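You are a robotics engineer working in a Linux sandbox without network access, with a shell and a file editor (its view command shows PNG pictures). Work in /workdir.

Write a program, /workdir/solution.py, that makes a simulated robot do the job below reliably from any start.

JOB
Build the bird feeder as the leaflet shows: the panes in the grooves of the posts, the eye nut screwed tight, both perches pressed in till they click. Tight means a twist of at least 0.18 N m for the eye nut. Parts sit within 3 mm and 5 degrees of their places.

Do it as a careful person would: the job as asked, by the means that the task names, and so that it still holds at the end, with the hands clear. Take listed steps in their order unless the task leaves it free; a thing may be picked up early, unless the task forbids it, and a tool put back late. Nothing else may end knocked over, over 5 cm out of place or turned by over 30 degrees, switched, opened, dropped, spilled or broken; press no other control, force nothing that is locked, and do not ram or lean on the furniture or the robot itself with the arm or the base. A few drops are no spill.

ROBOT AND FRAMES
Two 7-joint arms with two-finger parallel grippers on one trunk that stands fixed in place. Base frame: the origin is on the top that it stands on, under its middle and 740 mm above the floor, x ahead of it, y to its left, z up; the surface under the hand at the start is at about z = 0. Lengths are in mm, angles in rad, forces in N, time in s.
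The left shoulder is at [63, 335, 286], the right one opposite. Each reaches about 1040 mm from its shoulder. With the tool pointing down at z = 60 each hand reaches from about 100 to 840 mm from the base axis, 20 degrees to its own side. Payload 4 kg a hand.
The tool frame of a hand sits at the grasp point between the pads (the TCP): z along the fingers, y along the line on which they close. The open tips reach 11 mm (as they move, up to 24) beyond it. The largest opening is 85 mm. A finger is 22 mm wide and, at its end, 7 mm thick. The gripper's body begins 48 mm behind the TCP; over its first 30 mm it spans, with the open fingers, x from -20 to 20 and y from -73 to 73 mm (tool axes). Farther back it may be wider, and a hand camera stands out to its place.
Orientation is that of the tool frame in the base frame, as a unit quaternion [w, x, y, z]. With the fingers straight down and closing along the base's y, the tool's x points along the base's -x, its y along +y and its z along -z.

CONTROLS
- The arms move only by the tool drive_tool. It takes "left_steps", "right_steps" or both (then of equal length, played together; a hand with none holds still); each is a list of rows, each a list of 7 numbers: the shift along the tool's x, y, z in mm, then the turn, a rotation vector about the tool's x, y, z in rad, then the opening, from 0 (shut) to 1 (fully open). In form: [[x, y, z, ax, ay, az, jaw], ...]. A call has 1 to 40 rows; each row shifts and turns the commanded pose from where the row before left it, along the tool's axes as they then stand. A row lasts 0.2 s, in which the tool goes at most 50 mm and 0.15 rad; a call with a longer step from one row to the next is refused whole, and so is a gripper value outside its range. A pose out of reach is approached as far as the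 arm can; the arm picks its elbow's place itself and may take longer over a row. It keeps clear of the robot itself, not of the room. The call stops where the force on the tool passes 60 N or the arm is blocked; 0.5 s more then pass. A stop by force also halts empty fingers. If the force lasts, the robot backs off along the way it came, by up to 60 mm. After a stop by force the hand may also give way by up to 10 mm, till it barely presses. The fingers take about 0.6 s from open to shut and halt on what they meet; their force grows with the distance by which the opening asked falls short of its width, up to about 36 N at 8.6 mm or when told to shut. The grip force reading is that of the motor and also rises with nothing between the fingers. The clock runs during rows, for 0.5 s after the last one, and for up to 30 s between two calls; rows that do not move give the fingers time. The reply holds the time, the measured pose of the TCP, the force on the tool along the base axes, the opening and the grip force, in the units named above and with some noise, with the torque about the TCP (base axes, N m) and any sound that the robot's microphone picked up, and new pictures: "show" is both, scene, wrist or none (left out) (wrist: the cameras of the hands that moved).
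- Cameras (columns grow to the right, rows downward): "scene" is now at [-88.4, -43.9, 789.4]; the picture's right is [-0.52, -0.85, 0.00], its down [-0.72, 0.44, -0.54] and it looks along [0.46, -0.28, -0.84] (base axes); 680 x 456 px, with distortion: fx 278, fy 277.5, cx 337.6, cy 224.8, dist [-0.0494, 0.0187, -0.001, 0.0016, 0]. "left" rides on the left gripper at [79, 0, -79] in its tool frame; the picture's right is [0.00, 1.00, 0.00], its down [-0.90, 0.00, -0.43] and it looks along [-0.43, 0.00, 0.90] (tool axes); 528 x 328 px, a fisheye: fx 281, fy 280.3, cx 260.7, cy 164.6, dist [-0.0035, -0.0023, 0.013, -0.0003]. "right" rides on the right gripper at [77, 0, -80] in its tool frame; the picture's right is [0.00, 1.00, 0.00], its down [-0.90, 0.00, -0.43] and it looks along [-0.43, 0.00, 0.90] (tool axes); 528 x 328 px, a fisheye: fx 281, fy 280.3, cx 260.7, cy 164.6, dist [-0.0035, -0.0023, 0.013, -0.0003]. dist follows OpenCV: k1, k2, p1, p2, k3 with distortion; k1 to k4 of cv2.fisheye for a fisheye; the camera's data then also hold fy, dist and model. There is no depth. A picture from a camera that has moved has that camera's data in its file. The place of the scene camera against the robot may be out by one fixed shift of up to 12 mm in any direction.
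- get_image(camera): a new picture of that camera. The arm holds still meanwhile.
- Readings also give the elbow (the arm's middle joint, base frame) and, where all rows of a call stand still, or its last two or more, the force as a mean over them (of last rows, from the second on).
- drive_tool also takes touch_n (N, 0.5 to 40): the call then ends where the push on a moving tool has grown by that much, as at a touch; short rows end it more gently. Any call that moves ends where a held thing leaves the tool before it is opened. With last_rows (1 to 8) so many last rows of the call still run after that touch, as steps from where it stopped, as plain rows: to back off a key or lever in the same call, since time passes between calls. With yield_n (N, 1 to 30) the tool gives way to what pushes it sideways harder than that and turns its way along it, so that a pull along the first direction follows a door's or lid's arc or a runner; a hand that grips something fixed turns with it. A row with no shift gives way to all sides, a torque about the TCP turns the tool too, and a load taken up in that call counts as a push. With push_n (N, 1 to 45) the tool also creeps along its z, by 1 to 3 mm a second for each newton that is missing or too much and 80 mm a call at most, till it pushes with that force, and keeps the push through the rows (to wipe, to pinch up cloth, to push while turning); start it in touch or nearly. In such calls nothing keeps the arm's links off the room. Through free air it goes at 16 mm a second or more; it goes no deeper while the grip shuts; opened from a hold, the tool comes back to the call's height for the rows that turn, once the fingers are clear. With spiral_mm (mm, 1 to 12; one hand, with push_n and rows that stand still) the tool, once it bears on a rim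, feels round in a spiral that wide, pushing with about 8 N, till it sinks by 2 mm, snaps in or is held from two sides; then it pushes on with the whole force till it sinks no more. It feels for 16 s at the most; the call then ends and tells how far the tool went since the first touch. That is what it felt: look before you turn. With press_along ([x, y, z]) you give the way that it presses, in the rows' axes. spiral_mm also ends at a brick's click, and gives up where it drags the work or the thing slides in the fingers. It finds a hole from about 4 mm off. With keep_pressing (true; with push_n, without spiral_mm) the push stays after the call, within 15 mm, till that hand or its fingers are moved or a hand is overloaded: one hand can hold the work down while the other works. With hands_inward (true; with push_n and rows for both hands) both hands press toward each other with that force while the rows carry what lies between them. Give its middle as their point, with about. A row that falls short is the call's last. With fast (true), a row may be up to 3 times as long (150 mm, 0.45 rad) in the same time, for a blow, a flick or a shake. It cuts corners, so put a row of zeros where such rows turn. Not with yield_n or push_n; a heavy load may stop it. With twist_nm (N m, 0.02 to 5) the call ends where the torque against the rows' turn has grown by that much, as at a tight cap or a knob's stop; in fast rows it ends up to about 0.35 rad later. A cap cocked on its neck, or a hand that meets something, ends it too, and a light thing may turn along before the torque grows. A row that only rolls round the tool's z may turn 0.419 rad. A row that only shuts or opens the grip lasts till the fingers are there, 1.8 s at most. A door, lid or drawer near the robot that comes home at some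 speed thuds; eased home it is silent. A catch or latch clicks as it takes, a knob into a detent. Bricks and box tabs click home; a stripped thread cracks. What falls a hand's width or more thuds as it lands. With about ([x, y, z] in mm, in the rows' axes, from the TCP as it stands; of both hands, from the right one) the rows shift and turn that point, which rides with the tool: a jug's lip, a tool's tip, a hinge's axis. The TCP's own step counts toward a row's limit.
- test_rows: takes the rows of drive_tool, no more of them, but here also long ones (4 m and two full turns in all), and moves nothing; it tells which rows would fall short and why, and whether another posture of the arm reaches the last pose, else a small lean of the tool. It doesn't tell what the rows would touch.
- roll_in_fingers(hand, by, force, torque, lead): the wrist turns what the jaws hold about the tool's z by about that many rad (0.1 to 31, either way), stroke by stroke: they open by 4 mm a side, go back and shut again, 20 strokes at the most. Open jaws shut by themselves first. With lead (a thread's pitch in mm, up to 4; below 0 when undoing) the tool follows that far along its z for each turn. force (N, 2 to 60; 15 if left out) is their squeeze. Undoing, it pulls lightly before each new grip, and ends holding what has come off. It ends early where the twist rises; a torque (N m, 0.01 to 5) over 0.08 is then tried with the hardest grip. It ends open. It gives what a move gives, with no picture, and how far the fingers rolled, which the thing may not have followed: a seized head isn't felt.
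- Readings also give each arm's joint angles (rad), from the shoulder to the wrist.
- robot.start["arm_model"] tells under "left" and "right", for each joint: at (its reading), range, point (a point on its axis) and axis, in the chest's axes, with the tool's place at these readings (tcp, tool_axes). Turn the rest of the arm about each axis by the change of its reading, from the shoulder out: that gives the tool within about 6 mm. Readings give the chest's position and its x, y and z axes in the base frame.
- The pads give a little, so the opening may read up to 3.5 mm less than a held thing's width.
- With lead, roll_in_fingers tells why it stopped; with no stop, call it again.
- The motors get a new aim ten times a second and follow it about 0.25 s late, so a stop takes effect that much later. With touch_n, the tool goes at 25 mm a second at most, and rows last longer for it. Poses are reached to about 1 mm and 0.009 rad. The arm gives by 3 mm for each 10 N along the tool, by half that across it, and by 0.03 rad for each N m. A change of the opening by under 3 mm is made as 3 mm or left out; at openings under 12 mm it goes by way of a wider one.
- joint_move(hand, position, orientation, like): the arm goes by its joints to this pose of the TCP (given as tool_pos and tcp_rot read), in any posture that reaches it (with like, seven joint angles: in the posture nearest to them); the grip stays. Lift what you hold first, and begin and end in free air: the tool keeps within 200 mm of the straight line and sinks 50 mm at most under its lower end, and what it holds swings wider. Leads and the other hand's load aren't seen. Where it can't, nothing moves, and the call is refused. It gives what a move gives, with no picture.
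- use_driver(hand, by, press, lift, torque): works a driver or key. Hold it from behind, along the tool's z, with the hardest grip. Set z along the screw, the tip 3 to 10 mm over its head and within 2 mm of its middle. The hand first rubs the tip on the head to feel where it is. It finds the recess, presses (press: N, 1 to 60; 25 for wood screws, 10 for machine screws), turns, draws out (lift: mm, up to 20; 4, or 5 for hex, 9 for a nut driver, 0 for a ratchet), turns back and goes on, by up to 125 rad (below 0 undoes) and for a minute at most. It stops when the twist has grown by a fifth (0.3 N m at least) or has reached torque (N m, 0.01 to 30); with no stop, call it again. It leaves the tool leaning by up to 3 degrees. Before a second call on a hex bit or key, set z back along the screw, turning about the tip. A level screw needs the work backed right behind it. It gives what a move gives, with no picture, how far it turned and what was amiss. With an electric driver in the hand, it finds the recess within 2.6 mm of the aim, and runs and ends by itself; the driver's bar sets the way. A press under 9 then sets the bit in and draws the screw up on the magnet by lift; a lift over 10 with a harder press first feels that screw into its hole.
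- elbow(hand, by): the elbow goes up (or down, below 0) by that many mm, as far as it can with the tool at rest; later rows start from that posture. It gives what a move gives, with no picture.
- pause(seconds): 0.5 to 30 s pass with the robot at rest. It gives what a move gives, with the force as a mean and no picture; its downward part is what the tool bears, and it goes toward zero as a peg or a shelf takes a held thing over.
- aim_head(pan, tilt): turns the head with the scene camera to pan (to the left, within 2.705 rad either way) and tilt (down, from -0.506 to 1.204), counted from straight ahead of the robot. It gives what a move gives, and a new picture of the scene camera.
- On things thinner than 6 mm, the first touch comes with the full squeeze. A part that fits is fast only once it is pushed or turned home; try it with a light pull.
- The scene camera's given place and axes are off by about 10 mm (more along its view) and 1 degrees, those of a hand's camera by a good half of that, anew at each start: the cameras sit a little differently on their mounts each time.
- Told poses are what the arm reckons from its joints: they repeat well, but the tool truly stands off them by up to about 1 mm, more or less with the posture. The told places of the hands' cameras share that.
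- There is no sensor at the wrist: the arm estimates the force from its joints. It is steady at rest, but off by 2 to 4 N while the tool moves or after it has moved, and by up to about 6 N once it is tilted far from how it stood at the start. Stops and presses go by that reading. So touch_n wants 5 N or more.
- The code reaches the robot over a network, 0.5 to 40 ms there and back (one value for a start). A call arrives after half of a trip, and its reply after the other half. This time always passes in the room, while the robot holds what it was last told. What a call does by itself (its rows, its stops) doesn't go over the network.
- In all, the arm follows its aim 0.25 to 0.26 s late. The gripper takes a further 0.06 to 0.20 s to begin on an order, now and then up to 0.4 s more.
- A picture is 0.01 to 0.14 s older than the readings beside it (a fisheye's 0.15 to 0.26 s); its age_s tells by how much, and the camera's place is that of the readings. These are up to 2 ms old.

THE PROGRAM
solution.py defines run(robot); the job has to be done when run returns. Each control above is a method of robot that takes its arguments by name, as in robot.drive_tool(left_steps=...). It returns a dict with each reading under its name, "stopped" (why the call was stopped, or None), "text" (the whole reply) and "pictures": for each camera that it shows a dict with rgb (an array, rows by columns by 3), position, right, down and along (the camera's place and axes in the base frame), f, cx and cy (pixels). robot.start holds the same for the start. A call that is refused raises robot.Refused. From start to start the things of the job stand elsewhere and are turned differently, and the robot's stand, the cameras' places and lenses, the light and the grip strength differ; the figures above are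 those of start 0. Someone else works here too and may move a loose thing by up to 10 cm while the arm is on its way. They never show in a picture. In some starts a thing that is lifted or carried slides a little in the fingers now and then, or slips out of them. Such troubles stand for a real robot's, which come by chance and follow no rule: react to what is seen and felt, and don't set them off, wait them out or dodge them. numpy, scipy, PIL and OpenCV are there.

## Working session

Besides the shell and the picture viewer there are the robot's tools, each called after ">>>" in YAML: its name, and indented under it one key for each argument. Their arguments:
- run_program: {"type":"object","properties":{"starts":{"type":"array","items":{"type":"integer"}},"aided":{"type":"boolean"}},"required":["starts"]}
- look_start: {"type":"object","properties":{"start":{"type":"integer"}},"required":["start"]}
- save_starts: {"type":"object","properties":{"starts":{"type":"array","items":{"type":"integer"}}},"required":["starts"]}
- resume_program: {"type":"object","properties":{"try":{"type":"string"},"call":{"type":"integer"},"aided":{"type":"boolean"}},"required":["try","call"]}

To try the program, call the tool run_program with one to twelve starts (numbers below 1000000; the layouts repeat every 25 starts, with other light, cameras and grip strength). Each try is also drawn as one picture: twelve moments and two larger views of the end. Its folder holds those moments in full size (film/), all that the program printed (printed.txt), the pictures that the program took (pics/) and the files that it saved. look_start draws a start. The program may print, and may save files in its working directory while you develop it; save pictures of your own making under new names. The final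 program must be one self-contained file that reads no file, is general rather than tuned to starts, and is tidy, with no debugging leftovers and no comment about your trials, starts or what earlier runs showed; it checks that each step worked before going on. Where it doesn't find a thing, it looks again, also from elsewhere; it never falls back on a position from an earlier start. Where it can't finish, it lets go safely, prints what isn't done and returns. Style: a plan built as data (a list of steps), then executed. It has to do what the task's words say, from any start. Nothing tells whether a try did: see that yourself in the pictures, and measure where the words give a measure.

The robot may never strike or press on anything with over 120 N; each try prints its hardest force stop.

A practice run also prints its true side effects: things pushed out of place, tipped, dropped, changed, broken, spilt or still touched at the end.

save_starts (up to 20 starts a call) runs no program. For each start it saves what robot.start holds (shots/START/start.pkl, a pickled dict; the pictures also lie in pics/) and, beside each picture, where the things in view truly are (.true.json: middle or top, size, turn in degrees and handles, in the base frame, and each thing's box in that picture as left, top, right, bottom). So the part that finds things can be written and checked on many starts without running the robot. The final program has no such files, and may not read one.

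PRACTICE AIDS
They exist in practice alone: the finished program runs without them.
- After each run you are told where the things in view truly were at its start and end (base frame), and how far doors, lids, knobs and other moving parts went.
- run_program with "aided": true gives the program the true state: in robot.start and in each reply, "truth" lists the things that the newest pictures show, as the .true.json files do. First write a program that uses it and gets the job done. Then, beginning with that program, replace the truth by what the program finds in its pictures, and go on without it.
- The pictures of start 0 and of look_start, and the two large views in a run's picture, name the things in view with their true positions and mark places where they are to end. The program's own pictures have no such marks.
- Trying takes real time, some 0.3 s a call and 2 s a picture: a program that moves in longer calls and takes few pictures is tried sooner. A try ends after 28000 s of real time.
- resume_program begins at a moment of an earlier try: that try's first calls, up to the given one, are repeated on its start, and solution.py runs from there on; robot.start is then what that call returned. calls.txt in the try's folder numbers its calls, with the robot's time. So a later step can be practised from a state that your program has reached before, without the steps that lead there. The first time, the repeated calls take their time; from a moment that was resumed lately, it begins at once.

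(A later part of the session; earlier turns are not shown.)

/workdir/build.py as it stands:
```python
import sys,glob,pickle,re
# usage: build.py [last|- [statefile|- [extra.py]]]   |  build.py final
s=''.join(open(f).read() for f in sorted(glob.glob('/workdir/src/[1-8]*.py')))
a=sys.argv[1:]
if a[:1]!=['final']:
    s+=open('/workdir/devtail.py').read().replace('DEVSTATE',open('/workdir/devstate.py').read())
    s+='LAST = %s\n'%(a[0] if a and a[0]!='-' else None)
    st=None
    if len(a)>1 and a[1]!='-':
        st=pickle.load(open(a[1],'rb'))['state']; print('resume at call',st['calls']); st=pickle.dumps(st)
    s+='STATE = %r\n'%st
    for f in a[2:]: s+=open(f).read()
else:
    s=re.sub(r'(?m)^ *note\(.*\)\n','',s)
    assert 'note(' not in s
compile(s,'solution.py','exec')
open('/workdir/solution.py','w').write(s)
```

>>> run_program:
  starts: [213,214,210,218]
  aided: true

```text
start 213: the program ran to its end; ended at 1186 s after 576 calls; force stops 0; side effects: none; picture: runs/061_start213/film.png
truly, at the start (base frame, mm): bird feeder floor middle [526.0, -216.0, 101.0], turned 75.0 degrees; seed cone middle [640.0, -28.0, 28.0], turned 91.0 degrees; grooved post middle [635.0, -613.0, 76.0], turned 90.0 degrees; feeder pane middle [432.0, -453.0, 58.0], turned 90.0 degrees; grooved post middle [635.0, -548.0, 76.0], turned 90.0 degrees; feeder pane middle [432.0, -577.0, 58.0], turned 90.0 degrees; grooved post middle [635.0, -483.0, 76.0], turned 180.0 degrees; feeder pane middle [532.0, -453.0, 58.0], turned 90.0 degrees; grooved post middle [635.0, -418.0, 76.0], turned 0.0 degrees; feeder pane middle [532.0, -577.0, 58.0], turned 90.0 degrees; feeder roof middle [472.0, 98.0, 42.0], turned 91.0 degrees; eye nut middle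 [505.0, -41.0, 27.0], turned 91.0 degrees; round perch middle [602.0, 106.0, 21.0], turned 91.0 degrees; round perch middle [652.0, 107.0, 21.0], turned 91.0 degrees; cream parts board middle [530.0, -515.0, 13.0], turned 90.0 degrees; cream parts board middle [533.0, 59.0, 11.0], turned 91.0 degrees
truly, at the end (base frame, mm): bird feeder floor middle [526.0, -216.0, 101.0], turned 74.0 degrees; seed cone middle [526.0, -217.0, 38.0], turned 67.0 degrees; grooved post middle [558.0, -273.0, 67.0], turned 74.0 degrees; grooved post middle [469.0, -248.0, 67.0], turned -16.0 degrees; feeder pane middle [514.0, -260.0, 80.0], turned -16.0 degrees; feeder pane middle [482.0, -204.0, 80.0], turned -106.0 degrees; grooved post middle [494.0, -160.0, 67.0], turned -106.0 degrees; feeder roof middle [525.0, -216.0, 161.0], turned 74.0 degrees; eye nut middle [526.0, -216.0, 214.0], turned 40.0 degrees; round perch middle [422.0, -186.0, 27.0], turned 74.0 degrees; round perch middle [630.0, -246.0, 27.0], turned 74.0 degrees; teal t-shirt middle [264.0, -746.0, 44.0], its own corners (two of the hem, then the upper outer ends) [[257.0, -748.0, 33.0], [251.0, -743.0, 7.0], [325.0, -756.0, 6.0], [181.0, -777.0, 6.0]], the middle of its top edge [262.0, -804.0, 7.0], 15% lying open; cream parts board middle [530.0, -515.0, 13.0], turned 90.0 degrees; splint basket middle [270.0, -752.0, 28.0], turned 90.0 degrees; scrap tray middle [280.0, 315.0, 23.0], turned 90.0 degrees; leaflet middle [251.0, -259.0, 133.0], turned 86.0 degrees
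set the seed cone over the rod: the fingers missed the seed cone
slide pane 4 into its grooves: the part slipped out of the fingers
The eye nut took a twist of 0.34 N m.
press perch 2 in: the perch did not click
press perch 2 in: the perch does not seem to sit as it should
END after call 575 cpu 96

start 214: the program ran to its end; ended at 1153 s after 557 calls; force stops 0; side effects: none; picture: runs/061_start214/film.png
truly, at the start (base frame, mm): bird feeder floor middle [504.0, -190.0, 101.0], turned 89.0 degrees; seed cone middle [636.0, -15.0, 28.0], turned 89.0 degrees; grooved post middle [627.0, -599.0, 76.0], turned 91.0 degrees; feeder pane middle [421.0, -444.0, 58.0], turned 91.0 degrees; grooved post middle [626.0, -534.0, 76.0], turned 91.0 degrees; feeder pane middle [424.0, -568.0, 58.0], turned 91.0 degrees; grooved post middle [624.0, -469.0, 76.0], turned -179.0 degrees; feeder pane middle [521.0, -442.0, 58.0], turned 91.0 degrees; grooved post middle [623.0, -404.0, 76.0], turned 1.0 degrees; feeder pane middle [524.0, -566.0, 58.0], turned 91.0 degrees; feeder roof middle [472.0, 117.0, 42.0], turned 89.0 degrees; eye nut middle [500.0, -23.0, 27.0], turned 89.0 degrees; round perch middle [603.0, 121.0, 21.0], turned 89.0 degrees; round perch middle [653.0, 120.0, 21.0], turned 89.0 degrees; cream parts board middle [520.0, -504.0, 13.0], turned 91.0 degrees; cream parts board middle [531.0, 76.0, 11.0], turned 89.0 degrees
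truly, at the end (base frame, mm): bird feeder floor middle [508.0, -190.0, 101.0], turned 87.0 degrees; seed cone middle [508.0, -191.0, 38.0], turned 83.0 degrees; grooved post middle [551.0, -239.0, 67.0], turned 87.0 degrees; feeder pane middle [554.0, -193.0, 80.0], turned 87.0 degrees; grooved post middle [459.0, -234.0, 67.0], turned -3.0 degrees; feeder pane middle [505.0, -236.0, 80.0], turned 177.0 degrees; grooved post middle [556.0, -147.0, 67.0], turned 177.0 degrees; feeder pane middle [462.0, -189.0, 80.0], turned 87.0 degrees; grooved post middle [464.0, -142.0, 67.0], turned -93.0 degrees; feeder pane middle [510.0, -144.0, 80.0], turned 177.0 degrees; feeder roof middle [507.0, -191.0, 161.0], turned -2.0 degrees; eye nut middle [508.0, -190.0, 214.0], turned 35.0 degrees; round perch middle [400.0, -184.0, 27.0], turned 87.0 degrees; round perch middle [615.0, -197.0, 27.0], turned 87.0 degrees; teal t-shirt middle [264.0, -745.0, 44.0], its own corners (two of the hem, then the upper outer ends) [[257.0, -748.0, 33.0], [251.0, -743.0, 7.0], [325.0, -756.0, 6.0], [181.0, -777.0, 6.0]], the middle of its top edge [262.0, -804.0, 7.0], 15% lying open; cream parts board middle [520.0, -504.0, 13.0], turned 91.0 degrees
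The eye nut took a twist of 0.42 N m.
press perch 1 in: the perch did not click
press perch 1 in: the perch does not seem to sit as it should
press perch 2 in: the perch did not click
press perch 2 in: the perch does not seem to sit as it should
END after call 556 cpu 91

start 210: the program ran to its end; ended at 998 s after 483 calls; force stops 0; side effects: none; picture: runs/061_start210/film.png
truly, at the start (base frame, mm): bird feeder floor middle [538.0, -210.0, 101.0], turned 104.0 degrees; seed cone middle [635.0, -25.0, 28.0], turned 89.0 degrees; grooved post middle [627.0, -590.0, 76.0], turned 92.0 degrees; feeder pane middle [418.0, -439.0, 58.0], turned 92.0 degrees; grooved post middle [624.0, -525.0, 76.0], turned 92.0 degrees; feeder pane middle [423.0, -563.0, 58.0], turned 92.0 degrees; grooved post middle [621.0, -460.0, 76.0], turned -178.0 degrees; feeder pane middle [518.0, -435.0, 58.0], turned 92.0 degrees; grooved post middle [619.0, -395.0, 76.0], turned 2.0 degrees; feeder pane middle [523.0, -559.0, 58.0], turned 92.0 degrees; feeder roof middle [472.0, 107.0, 42.0], turned 89.0 degrees; eye nut middle [500.0, -33.0, 27.0], turned 89.0 degrees; round perch middle [603.0, 110.0, 21.0], turned 89.0 degrees; round perch middle [653.0, 110.0, 21.0], turned 89.0 degrees; cream parts board middle [518.0, -497.0, 13.0], turned 92.0 degrees; leaflet middle [250.0, -220.0, 133.0], turned 90.0 degrees
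truly, at the end (base frame, mm): bird feeder floor middle [541.0, -211.0, 101.0], turned 103.0 degrees; seed cone middle [541.0, -211.0, 38.0], turned -151.0 degrees; grooved post middle [507.0, -267.0, 67.0], turned 13.0 degrees; feeder pane middle [497.0, -222.0, 80.0], turned 104.0 degrees; grooved post middle [597.0, -246.0, 67.0], turned 103.0 degrees; feeder pane middle [552.0, -256.0, 80.0], turned -167.0 degrees; grooved post middle [575.0, -156.0, 67.0], turned -166.0 degrees; feeder pane middle [585.0, -200.0, 80.0], turned 104.0 degrees; grooved post middle [485.0, -177.0, 67.0], turned -76.0 degrees; feeder roof middle [540.0, -211.0, 161.0], turned 104.0 degrees; eye nut middle [541.0, -211.0, 214.0], turned 55.0 degrees; round perch middle [436.0, -236.0, 27.0], turned 103.0 degrees; round perch middle [646.0, -186.0, 27.0], turned 103.0 degrees; teal t-shirt middle [264.0, -746.0, 44.0], its own corners (two of the hem, then the upper outer ends) [[257.0, -748.0, 33.0], [251.0, -743.0, 7.0], [325.0, -756.0, 6.0], [181.0, -777.0, 6.0]], the middle of its top edge [262.0, -804.0, 7.0], 15% lying open; cream parts board middle [518.0, -497.0, 13.0], turned 92.0 degrees; splint basket middle [270.0, -752.0, 28.0], turned 90.0 degrees
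The eye nut took a twist of 0.39 N m.
press perch 2 in: the perch did not click
press perch 2 in: the perch does not seem to sit as it should
END after call 481 cpu 70

start 218: the program ran to its end; ended at 1053 s after 485 calls; force stops 0; side effects: none; picture: runs/061_start218/film.png
truly, at the start (base frame, mm): bird feeder floor middle [522.0, -249.0, 101.0], turned 87.0 degrees; seed cone middle [631.0, -25.0, 28.0], turned 85.0 degrees; grooved post middle [632.0, -606.0, 76.0], turned 88.0 degrees; feeder pane middle [435.0, -439.0, 58.0], turned 88.0 degrees; grooved post middle [635.0, -541.0, 76.0], turned 88.0 degrees; feeder pane middle [431.0, -563.0, 58.0], turned 88.0 degrees; grooved post middle [637.0, -476.0, 76.0], turned 178.0 degrees; feeder pane middle [535.0, -442.0, 58.0], turned 88.0 degrees; grooved post middle [639.0, -411.0, 76.0], turned -2.0 degrees; feeder pane middle [531.0, -566.0, 58.0], turned 88.0 degrees; feeder roof middle [477.0, 118.0, 42.0], turned 85.0 degrees; eye nut middle [495.0, -24.0, 27.0], turned 85.0 degrees; round perch middle [607.0, 113.0, 21.0], turned 85.0 degrees; round perch middle [657.0, 109.0, 21.0], turned 85.0 degrees; leaflet middle [250.0, -214.0, 133.0], turned 90.0 degrees; cream parts board middle [533.0, 74.0, 11.0], turned 85.0 degrees
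truly, at the end (base frame, mm): bird feeder floor middle [521.0, -247.0, 101.0], turned 87.0 degrees; seed cone middle [521.0, -247.0, 38.0], turned 68.0 degrees; grooved post middle [565.0, -296.0, 67.0], turned 89.0 degrees; feeder pane middle [566.0, -249.0, 80.0], turned 87.0 degrees; grooved post middle [473.0, -291.0, 67.0], turned -3.0 degrees; feeder pane middle [519.0, -293.0, 80.0], turned 177.0 degrees; grooved post middle [569.0, -204.0, 67.0], turned 178.0 degrees; feeder pane middle [475.0, -245.0, 80.0], turned 87.0 degrees; grooved post middle [477.0, -199.0, 67.0], turned -93.0 degrees; feeder roof middle [520.0, -248.0, 161.0], turned 87.0 degrees; eye nut middle [521.0, -247.0, 214.0], turned 47.0 degrees; round perch middle [413.0, -242.0, 27.0], turned 87.0 degrees; round perch middle [629.0, -253.0, 27.0], turned 87.0 degrees; teal t-shirt middle [264.0, -746.0, 44.0], its own corners (two of the hem, then the upper outer ends) [[257.0, -748.0, 33.0], [251.0, -743.0, 7.0], [325.0, -756.0, 6.0], [181.0, -777.0, 6.0]], the middle of its top edge [262.0, -804.0, 7.0], 15% lying open; cream parts board middle [531.0, -504.0, 13.0], turned 88.0 degrees; splint basket middle [270.0, -752.0, 28.0], turned 90.0 degrees
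slide pane 1 into its grooves: the part slipped out of the fingers
The eye nut took a twist of 0.35 N m.
press perch 2 in: the perch did not click
press perch 2 in: the perch does not seem to sit as it should
press perch 2 in: the perch is not where it was seen
END after call 484 cpu 81
```

```bash
cd /workdir && for s in 213 218; do echo == $s; awk '/^STEP 17/{p=1} p' runs/061_start$s/log.txt | grep -v "settle\|ODD\|pressed\|elbow\|\] touch\|seen \(floor\|plain\|board\)\|leaflet" | cut -c1-150; done; for s in 214 210; do echo == $s; awk '/^STEP 17/{p=1} p' runs/061_start$s/log.txt | grep "inspected\|snap\|OFFSET\|!!\|gripped" | cut -c1-120; done
```

```text
== 213
STEP 17 lay perch 1 in its notches after call 435 t 904.8 cpu 65
   grip 3.0 left 5.4 0 [601.78 107.91  40.57] [-179.7   -0.4  -88.5] [ 412.94 -183.77   42.65] [-150.1   -0.  -106. ] 0.0
   seen perch v[88] 0.96 moved [-0.57  0.06 -0.31] [ 0.   1.2 -0.1] -> [601.84 107.21  22.47] [-0.3  1.6 91.4]
   gripped 10.1 [-0.38  0.02 -0.35]
   held perch v[89] 0.98 moved [-0.23  0.15 -0.36] [ 0.  -0.3 -0.1] -> [ 421.36 -186.34   53.58] [-29.9  -0.2  74.1] 9.8 8.4 0.0
OFFSET
   entered False 4.35 [2.3 1.6 1. ] (3.4, 0) [ 3.28  3.21 -5.82]
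   lowered 0.65 [1.8 2.1 1.1]
   rails 0.79 [-0.11 -0.22  0.   -0.   -0.   -0.  ]
   seen perch v[90] 0.97 moved [ 0.89  0.07 -0.3 ] [ 0.  -0.2  0.2] -> [ 421.52 -185.39   26.84] [-30.   -0.   74.3]
   inspected 0.97 [ 0.89  0.07 -0.3  -0.   -0.16  0.19]
STEP 18 press perch 1 in after call 455 t 943.0 cpu 67
   press left 4.9 [ 434.4  -140.06   55.24] [180.  55.  74.]
   touch [ 0.3  -0.04 -1.04] [2.9 1.1 2.6]
      [464 t961] heard: snap
   rails 0.88 [-0.24  0.19 -0.    0.   -0.02  0.03]
   seen perch v[91] 1.00 moved [-0.84 -0.33 -0.09] [ 0.   0.1 -0.2] -> [ 421.61 -186.3    26.65] [-30.1   0.   74.1]
   inspected 1.0 [ 0.04 -0.26 -0.39  0.   -0.05  0.03]
STEP 19 lay perch 2 in its notches after call 473 t 977.3 cpu 70
   grip 3.0 left 1.85 27 [655.79 152.35  41.93] [154.9 -52.1 -68.1] [ 640.81 -203.67   47.4 ] [-179.8  -55.1 -106.1] 6.0
   seen perch v[92] 0.98 moved [-1.44 -0.53 -0.01] [-0.  -1.2 -0.1] -> [652.24 107.37  22.13] [15.1 -1.3 91.1]
   gripped 10.1 [0.41 0.4  1.3 ]
   held perch v[93] 0.95 moved [ 0.24 -0.15 -0.2 ] [ 0.  -0.2  0.5] -> [ 628.35 -245.85   52.89] [-0.1  0.  74.7] 8.1 6.9 0.0
OFFSET
   entered False 5.97 [3.9 1.4 2.2] (3.4, 0) [ 3.35  0.33 -5.03]
   lowered 5.97 [3.9 1.4 2.2]
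   rails 0.98 [ 0.07 -0.12 -0.02  0.    0.03  0.02]
   seen perch v[94] 1.00 moved [ 3.78  0.34 -1.88] [-0.  -0.1 -0. ] -> [ 630.11 -242.02   25.7 ] [-0.1 -0.2 74.1]
   inspected 1.0 [ 3.78  0.34 -1.88 -0.   -0.15 -0.03]
STEP 20 press perch 2 in after call 492 t 1017.6 cpu 77
   press left 2.26 [ 646.61 -185.15   55.74] [-179.9  -55.  -105.9]
   touch [-0.01 -0.25 -1.64] [0.9 0.6 4.9]
      [505 t1040] stopped in row 3 (left hand): the arm was blocked; the commanded pose is now the measured one
!! press perch 2 in: the perch did not click
   rails 0.96 [ 0.13 -0.22 -0.01  0.    0.04  0.11]
   seen perch v[95] 1.00 moved [-0.06 -0.05  1.05] [-0.   0.  -0.1] -> [ 630.15 -241.96   26.7 ] [-0.  -0.1 74.1]
   inspected 1.0 [ 3.71  0.3  -0.83  0.   -0.11 -0.17]
!! press perch 2 in: the perch does not seem to sit as it should
   seen perch v[96, 97, 98] 0.94 moved [ 0.02 -0.08  0.68] [-0.   0.3 -0. ] -> [ 630.23 -241.96   27.38] [-0.   0.2 74.1]
   seen perch v[99, 100, 101] 0.94 moved [-0.26 -0.14 -0.04] [-0.  -0.2  0. ] -> [ 630.29 -242.25   27.34] [-0.  -0.  74.1]
   grip 3.0 left -2.13 26 [ 642.   -201.12   43.6 ] [-180.   -55.  -105.9] [ 636.78 -203.27   42.95] [-154.9  -52.3 -126.2] 6.0
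   seen perch v[102] 0.90 moved [ 0.48  0.14 -0.09] [-0.  -0.4 -0.1] -> [ 630.29 -241.75   27.25] [-0.  -0.5 74. ]
   gripped 10.1 [ 0.33 -0.48 -0.34]
   lifted 0.85 0.86 0.67
   held perch v[105] 0.00 moved [0. 0. 0.] [ 0. -0.  0.] -> [ 629.29 -245.83   52.43] [-14.8  -0.   74.4] -0.0 -1.0 0.0
   held perch v[106] 0.98 moved [0.09 0.05 0.29] [ 0.   0.1 -0. ] -> [ 638.6  -146.31  169.5 ] [-14.8   0.   74.3] 7.7 6.2 0.0
   entered False 6.58 [2.6 0.2 1.9] [0 0] [-0.16  1.13 -4.28]
   lowered 6.58 [2.6 0.2 1.9]
   rails 0.98 [ 0.06  0.05 -0.01 -0.    0.01 -0.07]
   seen perch v[108] 0.99 moved [-0.06  0.2  -0.61] [-0.  -0.   0.1] -> [ 629.4  -245.63   26.7 ] [-15.    0.   74.2]
   inspected 0.99 [-0.06  0.2  -0.61 -0.   -0.05  0.07]
   press left 2.25 [ 646.7  -184.96   55.42] [-180.   -55.  -105.9]
   touch [ 0.5  -0.04 -1.02] [2.1 0.8 4.2]
      [566 t1166] heard: snap
   rails 0.97 [-0.01 -0.1  -0.01  0.    0.02  0.02]
   seen perch v[109] 0.99 moved [ 0.01 -0.13  0.1 ] [-0.   0.1 -0.2] -> [ 629.35 -245.86   26.56] [-15.  -0.  74.]
   inspected 0.99 [-0.05  0.07 -0.51  0.    0.02 -0.13]
!! END after call 575 cpu 96
== 218
STEP 17 lay perch 1 in its notches after call 334 t 739.9 cpu 49
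   grip 3.0 left 4.61 0 [607.2  113.45  37.42] [179.9  -0.1 -94.5] [ 403.14 -243.87   42.29] [-150.    0.  -92.] 0.0
   seen perch v[75] 0.96 moved [-0.15 -0.39  0.17] [-0.  -0.7 -0.1] -> [607.56 113.24  19.79] [ 0.1 -0.6 85.4]
   gripped 9.5 [ 0.26  0.24 -0.02]
   held perch v[76] 0.94 moved [0.62 0.2  3.91] [ 0.  -1.4  0. ] -> [ 409.31 -243.14   55.36] [-30.   -1.3  88.6] 5.1 6.5 2.0
   held perch v[77] 0.94 moved [0.55 0.06 0.88] [-0.  -0.4 -0. ] -> [ 411.82 -242.97   53.57] [-29.9  -0.3  87.7] 6.9 7.2 2.0
OFFSET
   entered False 3.51 [-0.5  0.   1.4] (3.4, 0) [ 3.05  4.6  -6.02]
      [353 t774] heard: snap | touch [405.0, -241.9, 41.1] f [-0.7, -1.7, 2.3] m [0.08, 0.06, -0.07] row 4 (left hand)
   lowered 2.61 [-5.5  3.4 14.3]
   rails 0.88 [-0.22  0.24  0.01 -0.   -0.   -0.05]
   seen perch v[78] 0.97 moved [-0.02  0.38 -0.78] [-0.   0.  -0.1] -> [ 411.85 -241.73   26.03] [-30.   -0.2  87.4]
   inspected 0.97 [-0.02  0.38 -0.78  0.    0.03 -0.05]
STEP 18 press perch 1 in after call 361 t 788.1 cpu 53
STEP 19 lay perch 2 in its notches after call 361 t 788.1 cpu 53
   grip 3.0 left 3.42 27 [660.29 153.15  40.27] [179.6 -55.3 -94. ] [ 629.53 -208.05   47.27] [-180.   -54.8  -92.6] 6.0
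   seen perch v[79] 0.93 moved [ 0.   -0.62 -0.12] [ 0.  -0.5 -0.2] -> [657.53 109.64  20.16] [ 0.2 -0.2 85.5]
   gripped 10.1 [0.53 0.08 0.13]
   held perch v[80] 0.96 moved [ 0.29 -0.23 -0.21] [-0.  -0.3 -0. ] -> [ 627.28 -251.29   53.31] [-0.1 -0.4 87.2] 7.5 5.5 0.0
   held perch v[81] 1.00 moved [-0.05  0.35  0.28] [0.  0.2 0. ] -> [ 627.98 -251.31   54.04] [ 0.   0.2 87.6] 8.6 7.2 0.0
OFFSET
   entered False 6.42 [ 1.4 -3.6  3.5] (3.4, 0) [ 3.42  0.24 -4.7 ]
   lowered 6.42 [ 1.4 -3.6  3.5]
   rails 0.98 [-0.01 -0.06 -0.02 -0.    0.03 -0.04]
   seen perch v[82] 0.99 moved [ 3.95  0.03 -1.55] [-0.  -0.1 -0.2] -> [ 628.35 -248.1    25.98] [-0.1 -0.1 87.4]
   inspected 0.99 [ 3.95  0.03 -1.55 -0.   -0.08 -0.22]
STEP 20 press perch 2 in after call 385 t 837.3 cpu 60
   press left 4.74 [ 630.77 -189.12   55.68] [179.8  55.   87.5]
   touch [ 0.73 -0.18 -1.38] [-1.3 -1.8  6.8]
      [399 t861] stopped in row 3 (left hand): the arm was blocked; the commanded pose is now the measured one
!! press perch 2 in: the perch did not click
   rails 0.99 [ 0.07  0.15 -0.02 -0.    0.04 -0.16]
   seen perch v[83] 1.00 moved [0.25 0.07 0.13] [ 0.  -0.   0.2] -> [ 628.35 -247.96   26.04] [-0.1 -0.1 87.4]
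   inspected 1.0 [ 4.2   0.1  -1.42 -0.   -0.08 -0.01]
!! press perch 2 in: the perch does not seem to sit as it should
   seen perch v[84, 85, 86] 0.96 moved [-0.12 -0.28  1.24] [ 0.  0. -0.] -> [ 628.62 -248.1    27.29] [ 0.  -0.1 87.4]
   seen perch v[87, 88, 89] 0.97 moved [-0.13 -0.27  0.13] [-0.  -0.3 -0. ] -> [ 628.88 -248.24   27.41] [-0.1 -0.4 87.4]
   grip 3.0 left 0.74 49 [ 630.83 -204.93   47.93] [179.9  54.6  87.3] [ 629.84 -208.69   47.35] [-180.    55.    87.5] 6.0
   seen perch v[90] 0.53 moved [-0.28  0.54 -0.22] [ 0.  -0.2 -0.4] -> [ 629.43 -247.98   27.2 ] [  0.1   0.2 -93. ]
!! press perch 2 in: the perch is not where it was seen
   seen perch v[91, 92, 93] 0.96 moved [-0.06 -0.29  0.02] [-0. -0.  0.] -> [ 628.6  -248.16   27.44] [ 0.  -0.4 87.4]
   seen perch v[94, 95, 96] 0.95 moved [0.21 0.09 0.26] [ 0.   0.1 -0. ] -> [ 628.68 -248.37   27.7 ] [  2.6   0.4 -92.6]
   grip 3.0 left 0.48 27 [ 630.62 -205.09   48.26] [-179.9  -54.6  -92.7] [ 629.81 -208.51   47.48] [179.9 -55.  -92.5] 6.0
   seen perch v[97] 0.92 moved [ 0.83 -0.88 -0.14] [-0.  -0.2 -0. ] -> [ 629.6  -247.59   27.56] [-0.1 -0.7 87.4]
   gripped 10.1 [ 0.06 -0.15 -0.41]
   lifted 0.79 0.88 0.59
   held perch v[100] 1.00 moved [ 0.03 -0.15  0.09] [-0.  0.  0.] -> [ 628.11 -251.48   53.  ] [ 0.   0.2 87.6] 8.5 7.4 0.0
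   entered False 5.7 [-1.6 -3.1  3.7] [0 0] [ 0.56 -0.61 -5.27]
   lowered 5.7 [-1.6 -3.1  3.7]
   rails 0.97 [ 0.13  0.13 -0.02 -0.01  0.04 -0.16]
   seen perch v[101] 0.97 moved [ 0.83  0.39 -1.42] [ 0.  -0.   0.3] -> [ 627.92 -251.24   26.16] [-0.  -0.1 87.6]
   inspected 0.97 [ 0.83  0.39 -1.42  0.   -0.02  0.28]
   press left 4.67 [ 631.18 -189.17   55.76] [179.9  54.9  87.3]
      [478 t1036] heard: snap
   touch [ 0.92 -0.93 -1.56] [-0.9 -2.4  5.6]
   rails 1.0 [-0.05 -0.1  -0.01 -0.    0.02  0.06]
   seen perch v[102] 0.97 moved [-0.42  0.13 -1.16] [-0.   0.  -0.1] -> [ 627.65 -251.67   24.88] [ 0.  -0.1 87.6]
   inspected 0.97 [ 0.41  0.52 -2.58  0.   -0.01  0.14]
!! END after call 484 cpu 81
== 214
   gripped 9.9 [-0.    0.03 -0.4 ]
OFFSET
   inspected 0.97 [ 4.29  0.45 -1.05 -0.   -0.08 -0.14]
!! press perch 1 in: the perch did not click
   inspected 0.98 [ 4.47  0.04 -1.69 -0.   -0.08  0.03]
!! press perch 1 in: the perch does not seem to sit as it should
   gripped 9.9 [-0.01  0.48 -0.23]
   inspected 0.97 [ 0.5  -0.82 -1.22 -0.    0.12  0.52]
      [448 t925] heard: snap
   inspected 0.96 [ 0.17 -1.03 -2.05  0.    0.14  0.59]
   gripped 9.9 [ 0.03 -0.61  0.83]
OFFSET
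   inspected 0.97 [ 4.09 -0.33 -0.79 -0.   -0.07  0.53]
!! press perch 2 in: the perch did not click
   inspected 1.0 [ 4.45 -0.46 -0.95  0.   -0.08  0.08]
!! press perch 2 in: the perch does not seem to sit as it should
   gripped 9.9 [ 0.55 -0.45  0.36]
   inspected 0.99 [-1.26  0.01 -0.8  -0.    0.04 -0.06]
      [548 t1132] heard: snap
   inspected 1.0 [-0.05 -0.04 -1.4  -0.    0.03 -0.11]
!! END after call 556 cpu 91
== 210
   gripped 9.5 [-0.6  -0.21  0.09]
OFFSET
   inspected 0.99 [ 1.75  0.03 -0.51  0.   -0.03  0.02]
      [377 t783] heard: snap | ODD left [0.9, 1.0, 0.3, 2.0, -2.4, 1.0, -0.4] [424.5, -190.1, 52.9]
   inspected 1.0 [ 0.    0.31 -1.18  0.    0.1  -0.08]
   gripped 10.0 [-0.47  0.36  0.37]
OFFSET
   inspected 1.0 [ 4.46 -0.3  -0.45 -0.   -0.07 -0.02]
!! press perch 2 in: the perch did not click
   inspected 1.0 [ 4.65 -0.67 -0.86 -0.   -0.    0.06]
!! press perch 2 in: the perch does not seem to sit as it should
   gripped 10.0 [-0.17 -0.31 -0.07]
   inspected 1.0 [-0.9  -0.94 -1.48 -0.    0.   -0.12]
      [474 t980] heard: snap
   inspected 1.0 [ 0.02 -1.15 -1.74 -0.   -0.09 -0.21]
!! END after call 481 cpu 70
```

```bash
cd /workdir && python build.py final && python lint.py && cp solution.py old/final_ctx15a.py && cp -r src old/src_ctx15a && diff old/final_ctx14a.py solution.py; grep -nE "truth|open\(|pickle|note\(|DEV" solution.py
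```

```text
unused: []
long: [] lines 2536
1213a1214
>     leeway: float = 1.0         # the share of its kind's play that it is allowed
1727a1729,1736
> def gauge_rails(bench, views):
>     """Mends the floor's pose by its own edges alone: the roof, which shows far more, has some play on the posts."""
>     floor, roofs = bench.floor, [(roof, roof.pose) for roof in bench.built(ROOFS)]
>     pose, share = fit(FLOOR, floor.pose, views, (0.3, 0.8, 0.1, 0.1, 0.1, 0.6), bench.things(floor))
>     for part, where in [(floor, pose), *roofs] * bool(share >= SURE):
>         bench.put(part, where)
> 
> 
1975c1984
<     part.misses = part.nudges = ()
---
>     part.misses, part.nudges, part.leeway = (), (), 1.0
2177,2178c2186,2190
<     """Brings the load just above its target, going by pictures of both. A slender one comes in higher, as it may hang low."""
<     arm, part = bench.arm, bench.load
---
>     """Brings the load just above its target, going by pictures of both. A slender one comes in higher, as it may hang low.
> 
>     Any other that does not show there, as when the eave hides it, is gauged higher up.
>     """
>     arm, part, gauged = bench.arm, bench.load, False
2190c2202
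<         if gauge_load(bench, views):
---
>         if gauged or gauge_load(bench, views):
2194a2207,2210
>         elif not part.kind.slender:
>             aloft = (raised(backed_off(arm.aim, back), up) for back, up in ((120, 50), (120, 0), (0, 120)))
>             bench.travel(next(filter(bench.fits, aloft), arm.aim))
>             gauged = gauge_load(bench, [arm.picture()])
2263c2279
<     return any(np.all(np.abs(off) < spread(part.kind.play) * (1.7 if part.fast else 1)) for off in offs)
---
>     return any(np.all(np.abs(off) < spread(part.kind.play) * (1.7 if part.fast else part.leeway)) for off in offs)
2275a2292,2293
>     if part.kind is PERCHES:
>         gauge_rails(bench, views)
2429c2447,2450
<     """Presses the perch that lies loose in its notches, harder and harder till it snaps."""
---
>     """Presses the perch that lies loose in its notches, harder and harder till it snaps.
> 
>     One that does not may lie too far off the middle: it is judged more strictly each time, till it is laid afresh.
>     """
2445a2467
>                 perch.leeway *= 0.4
```

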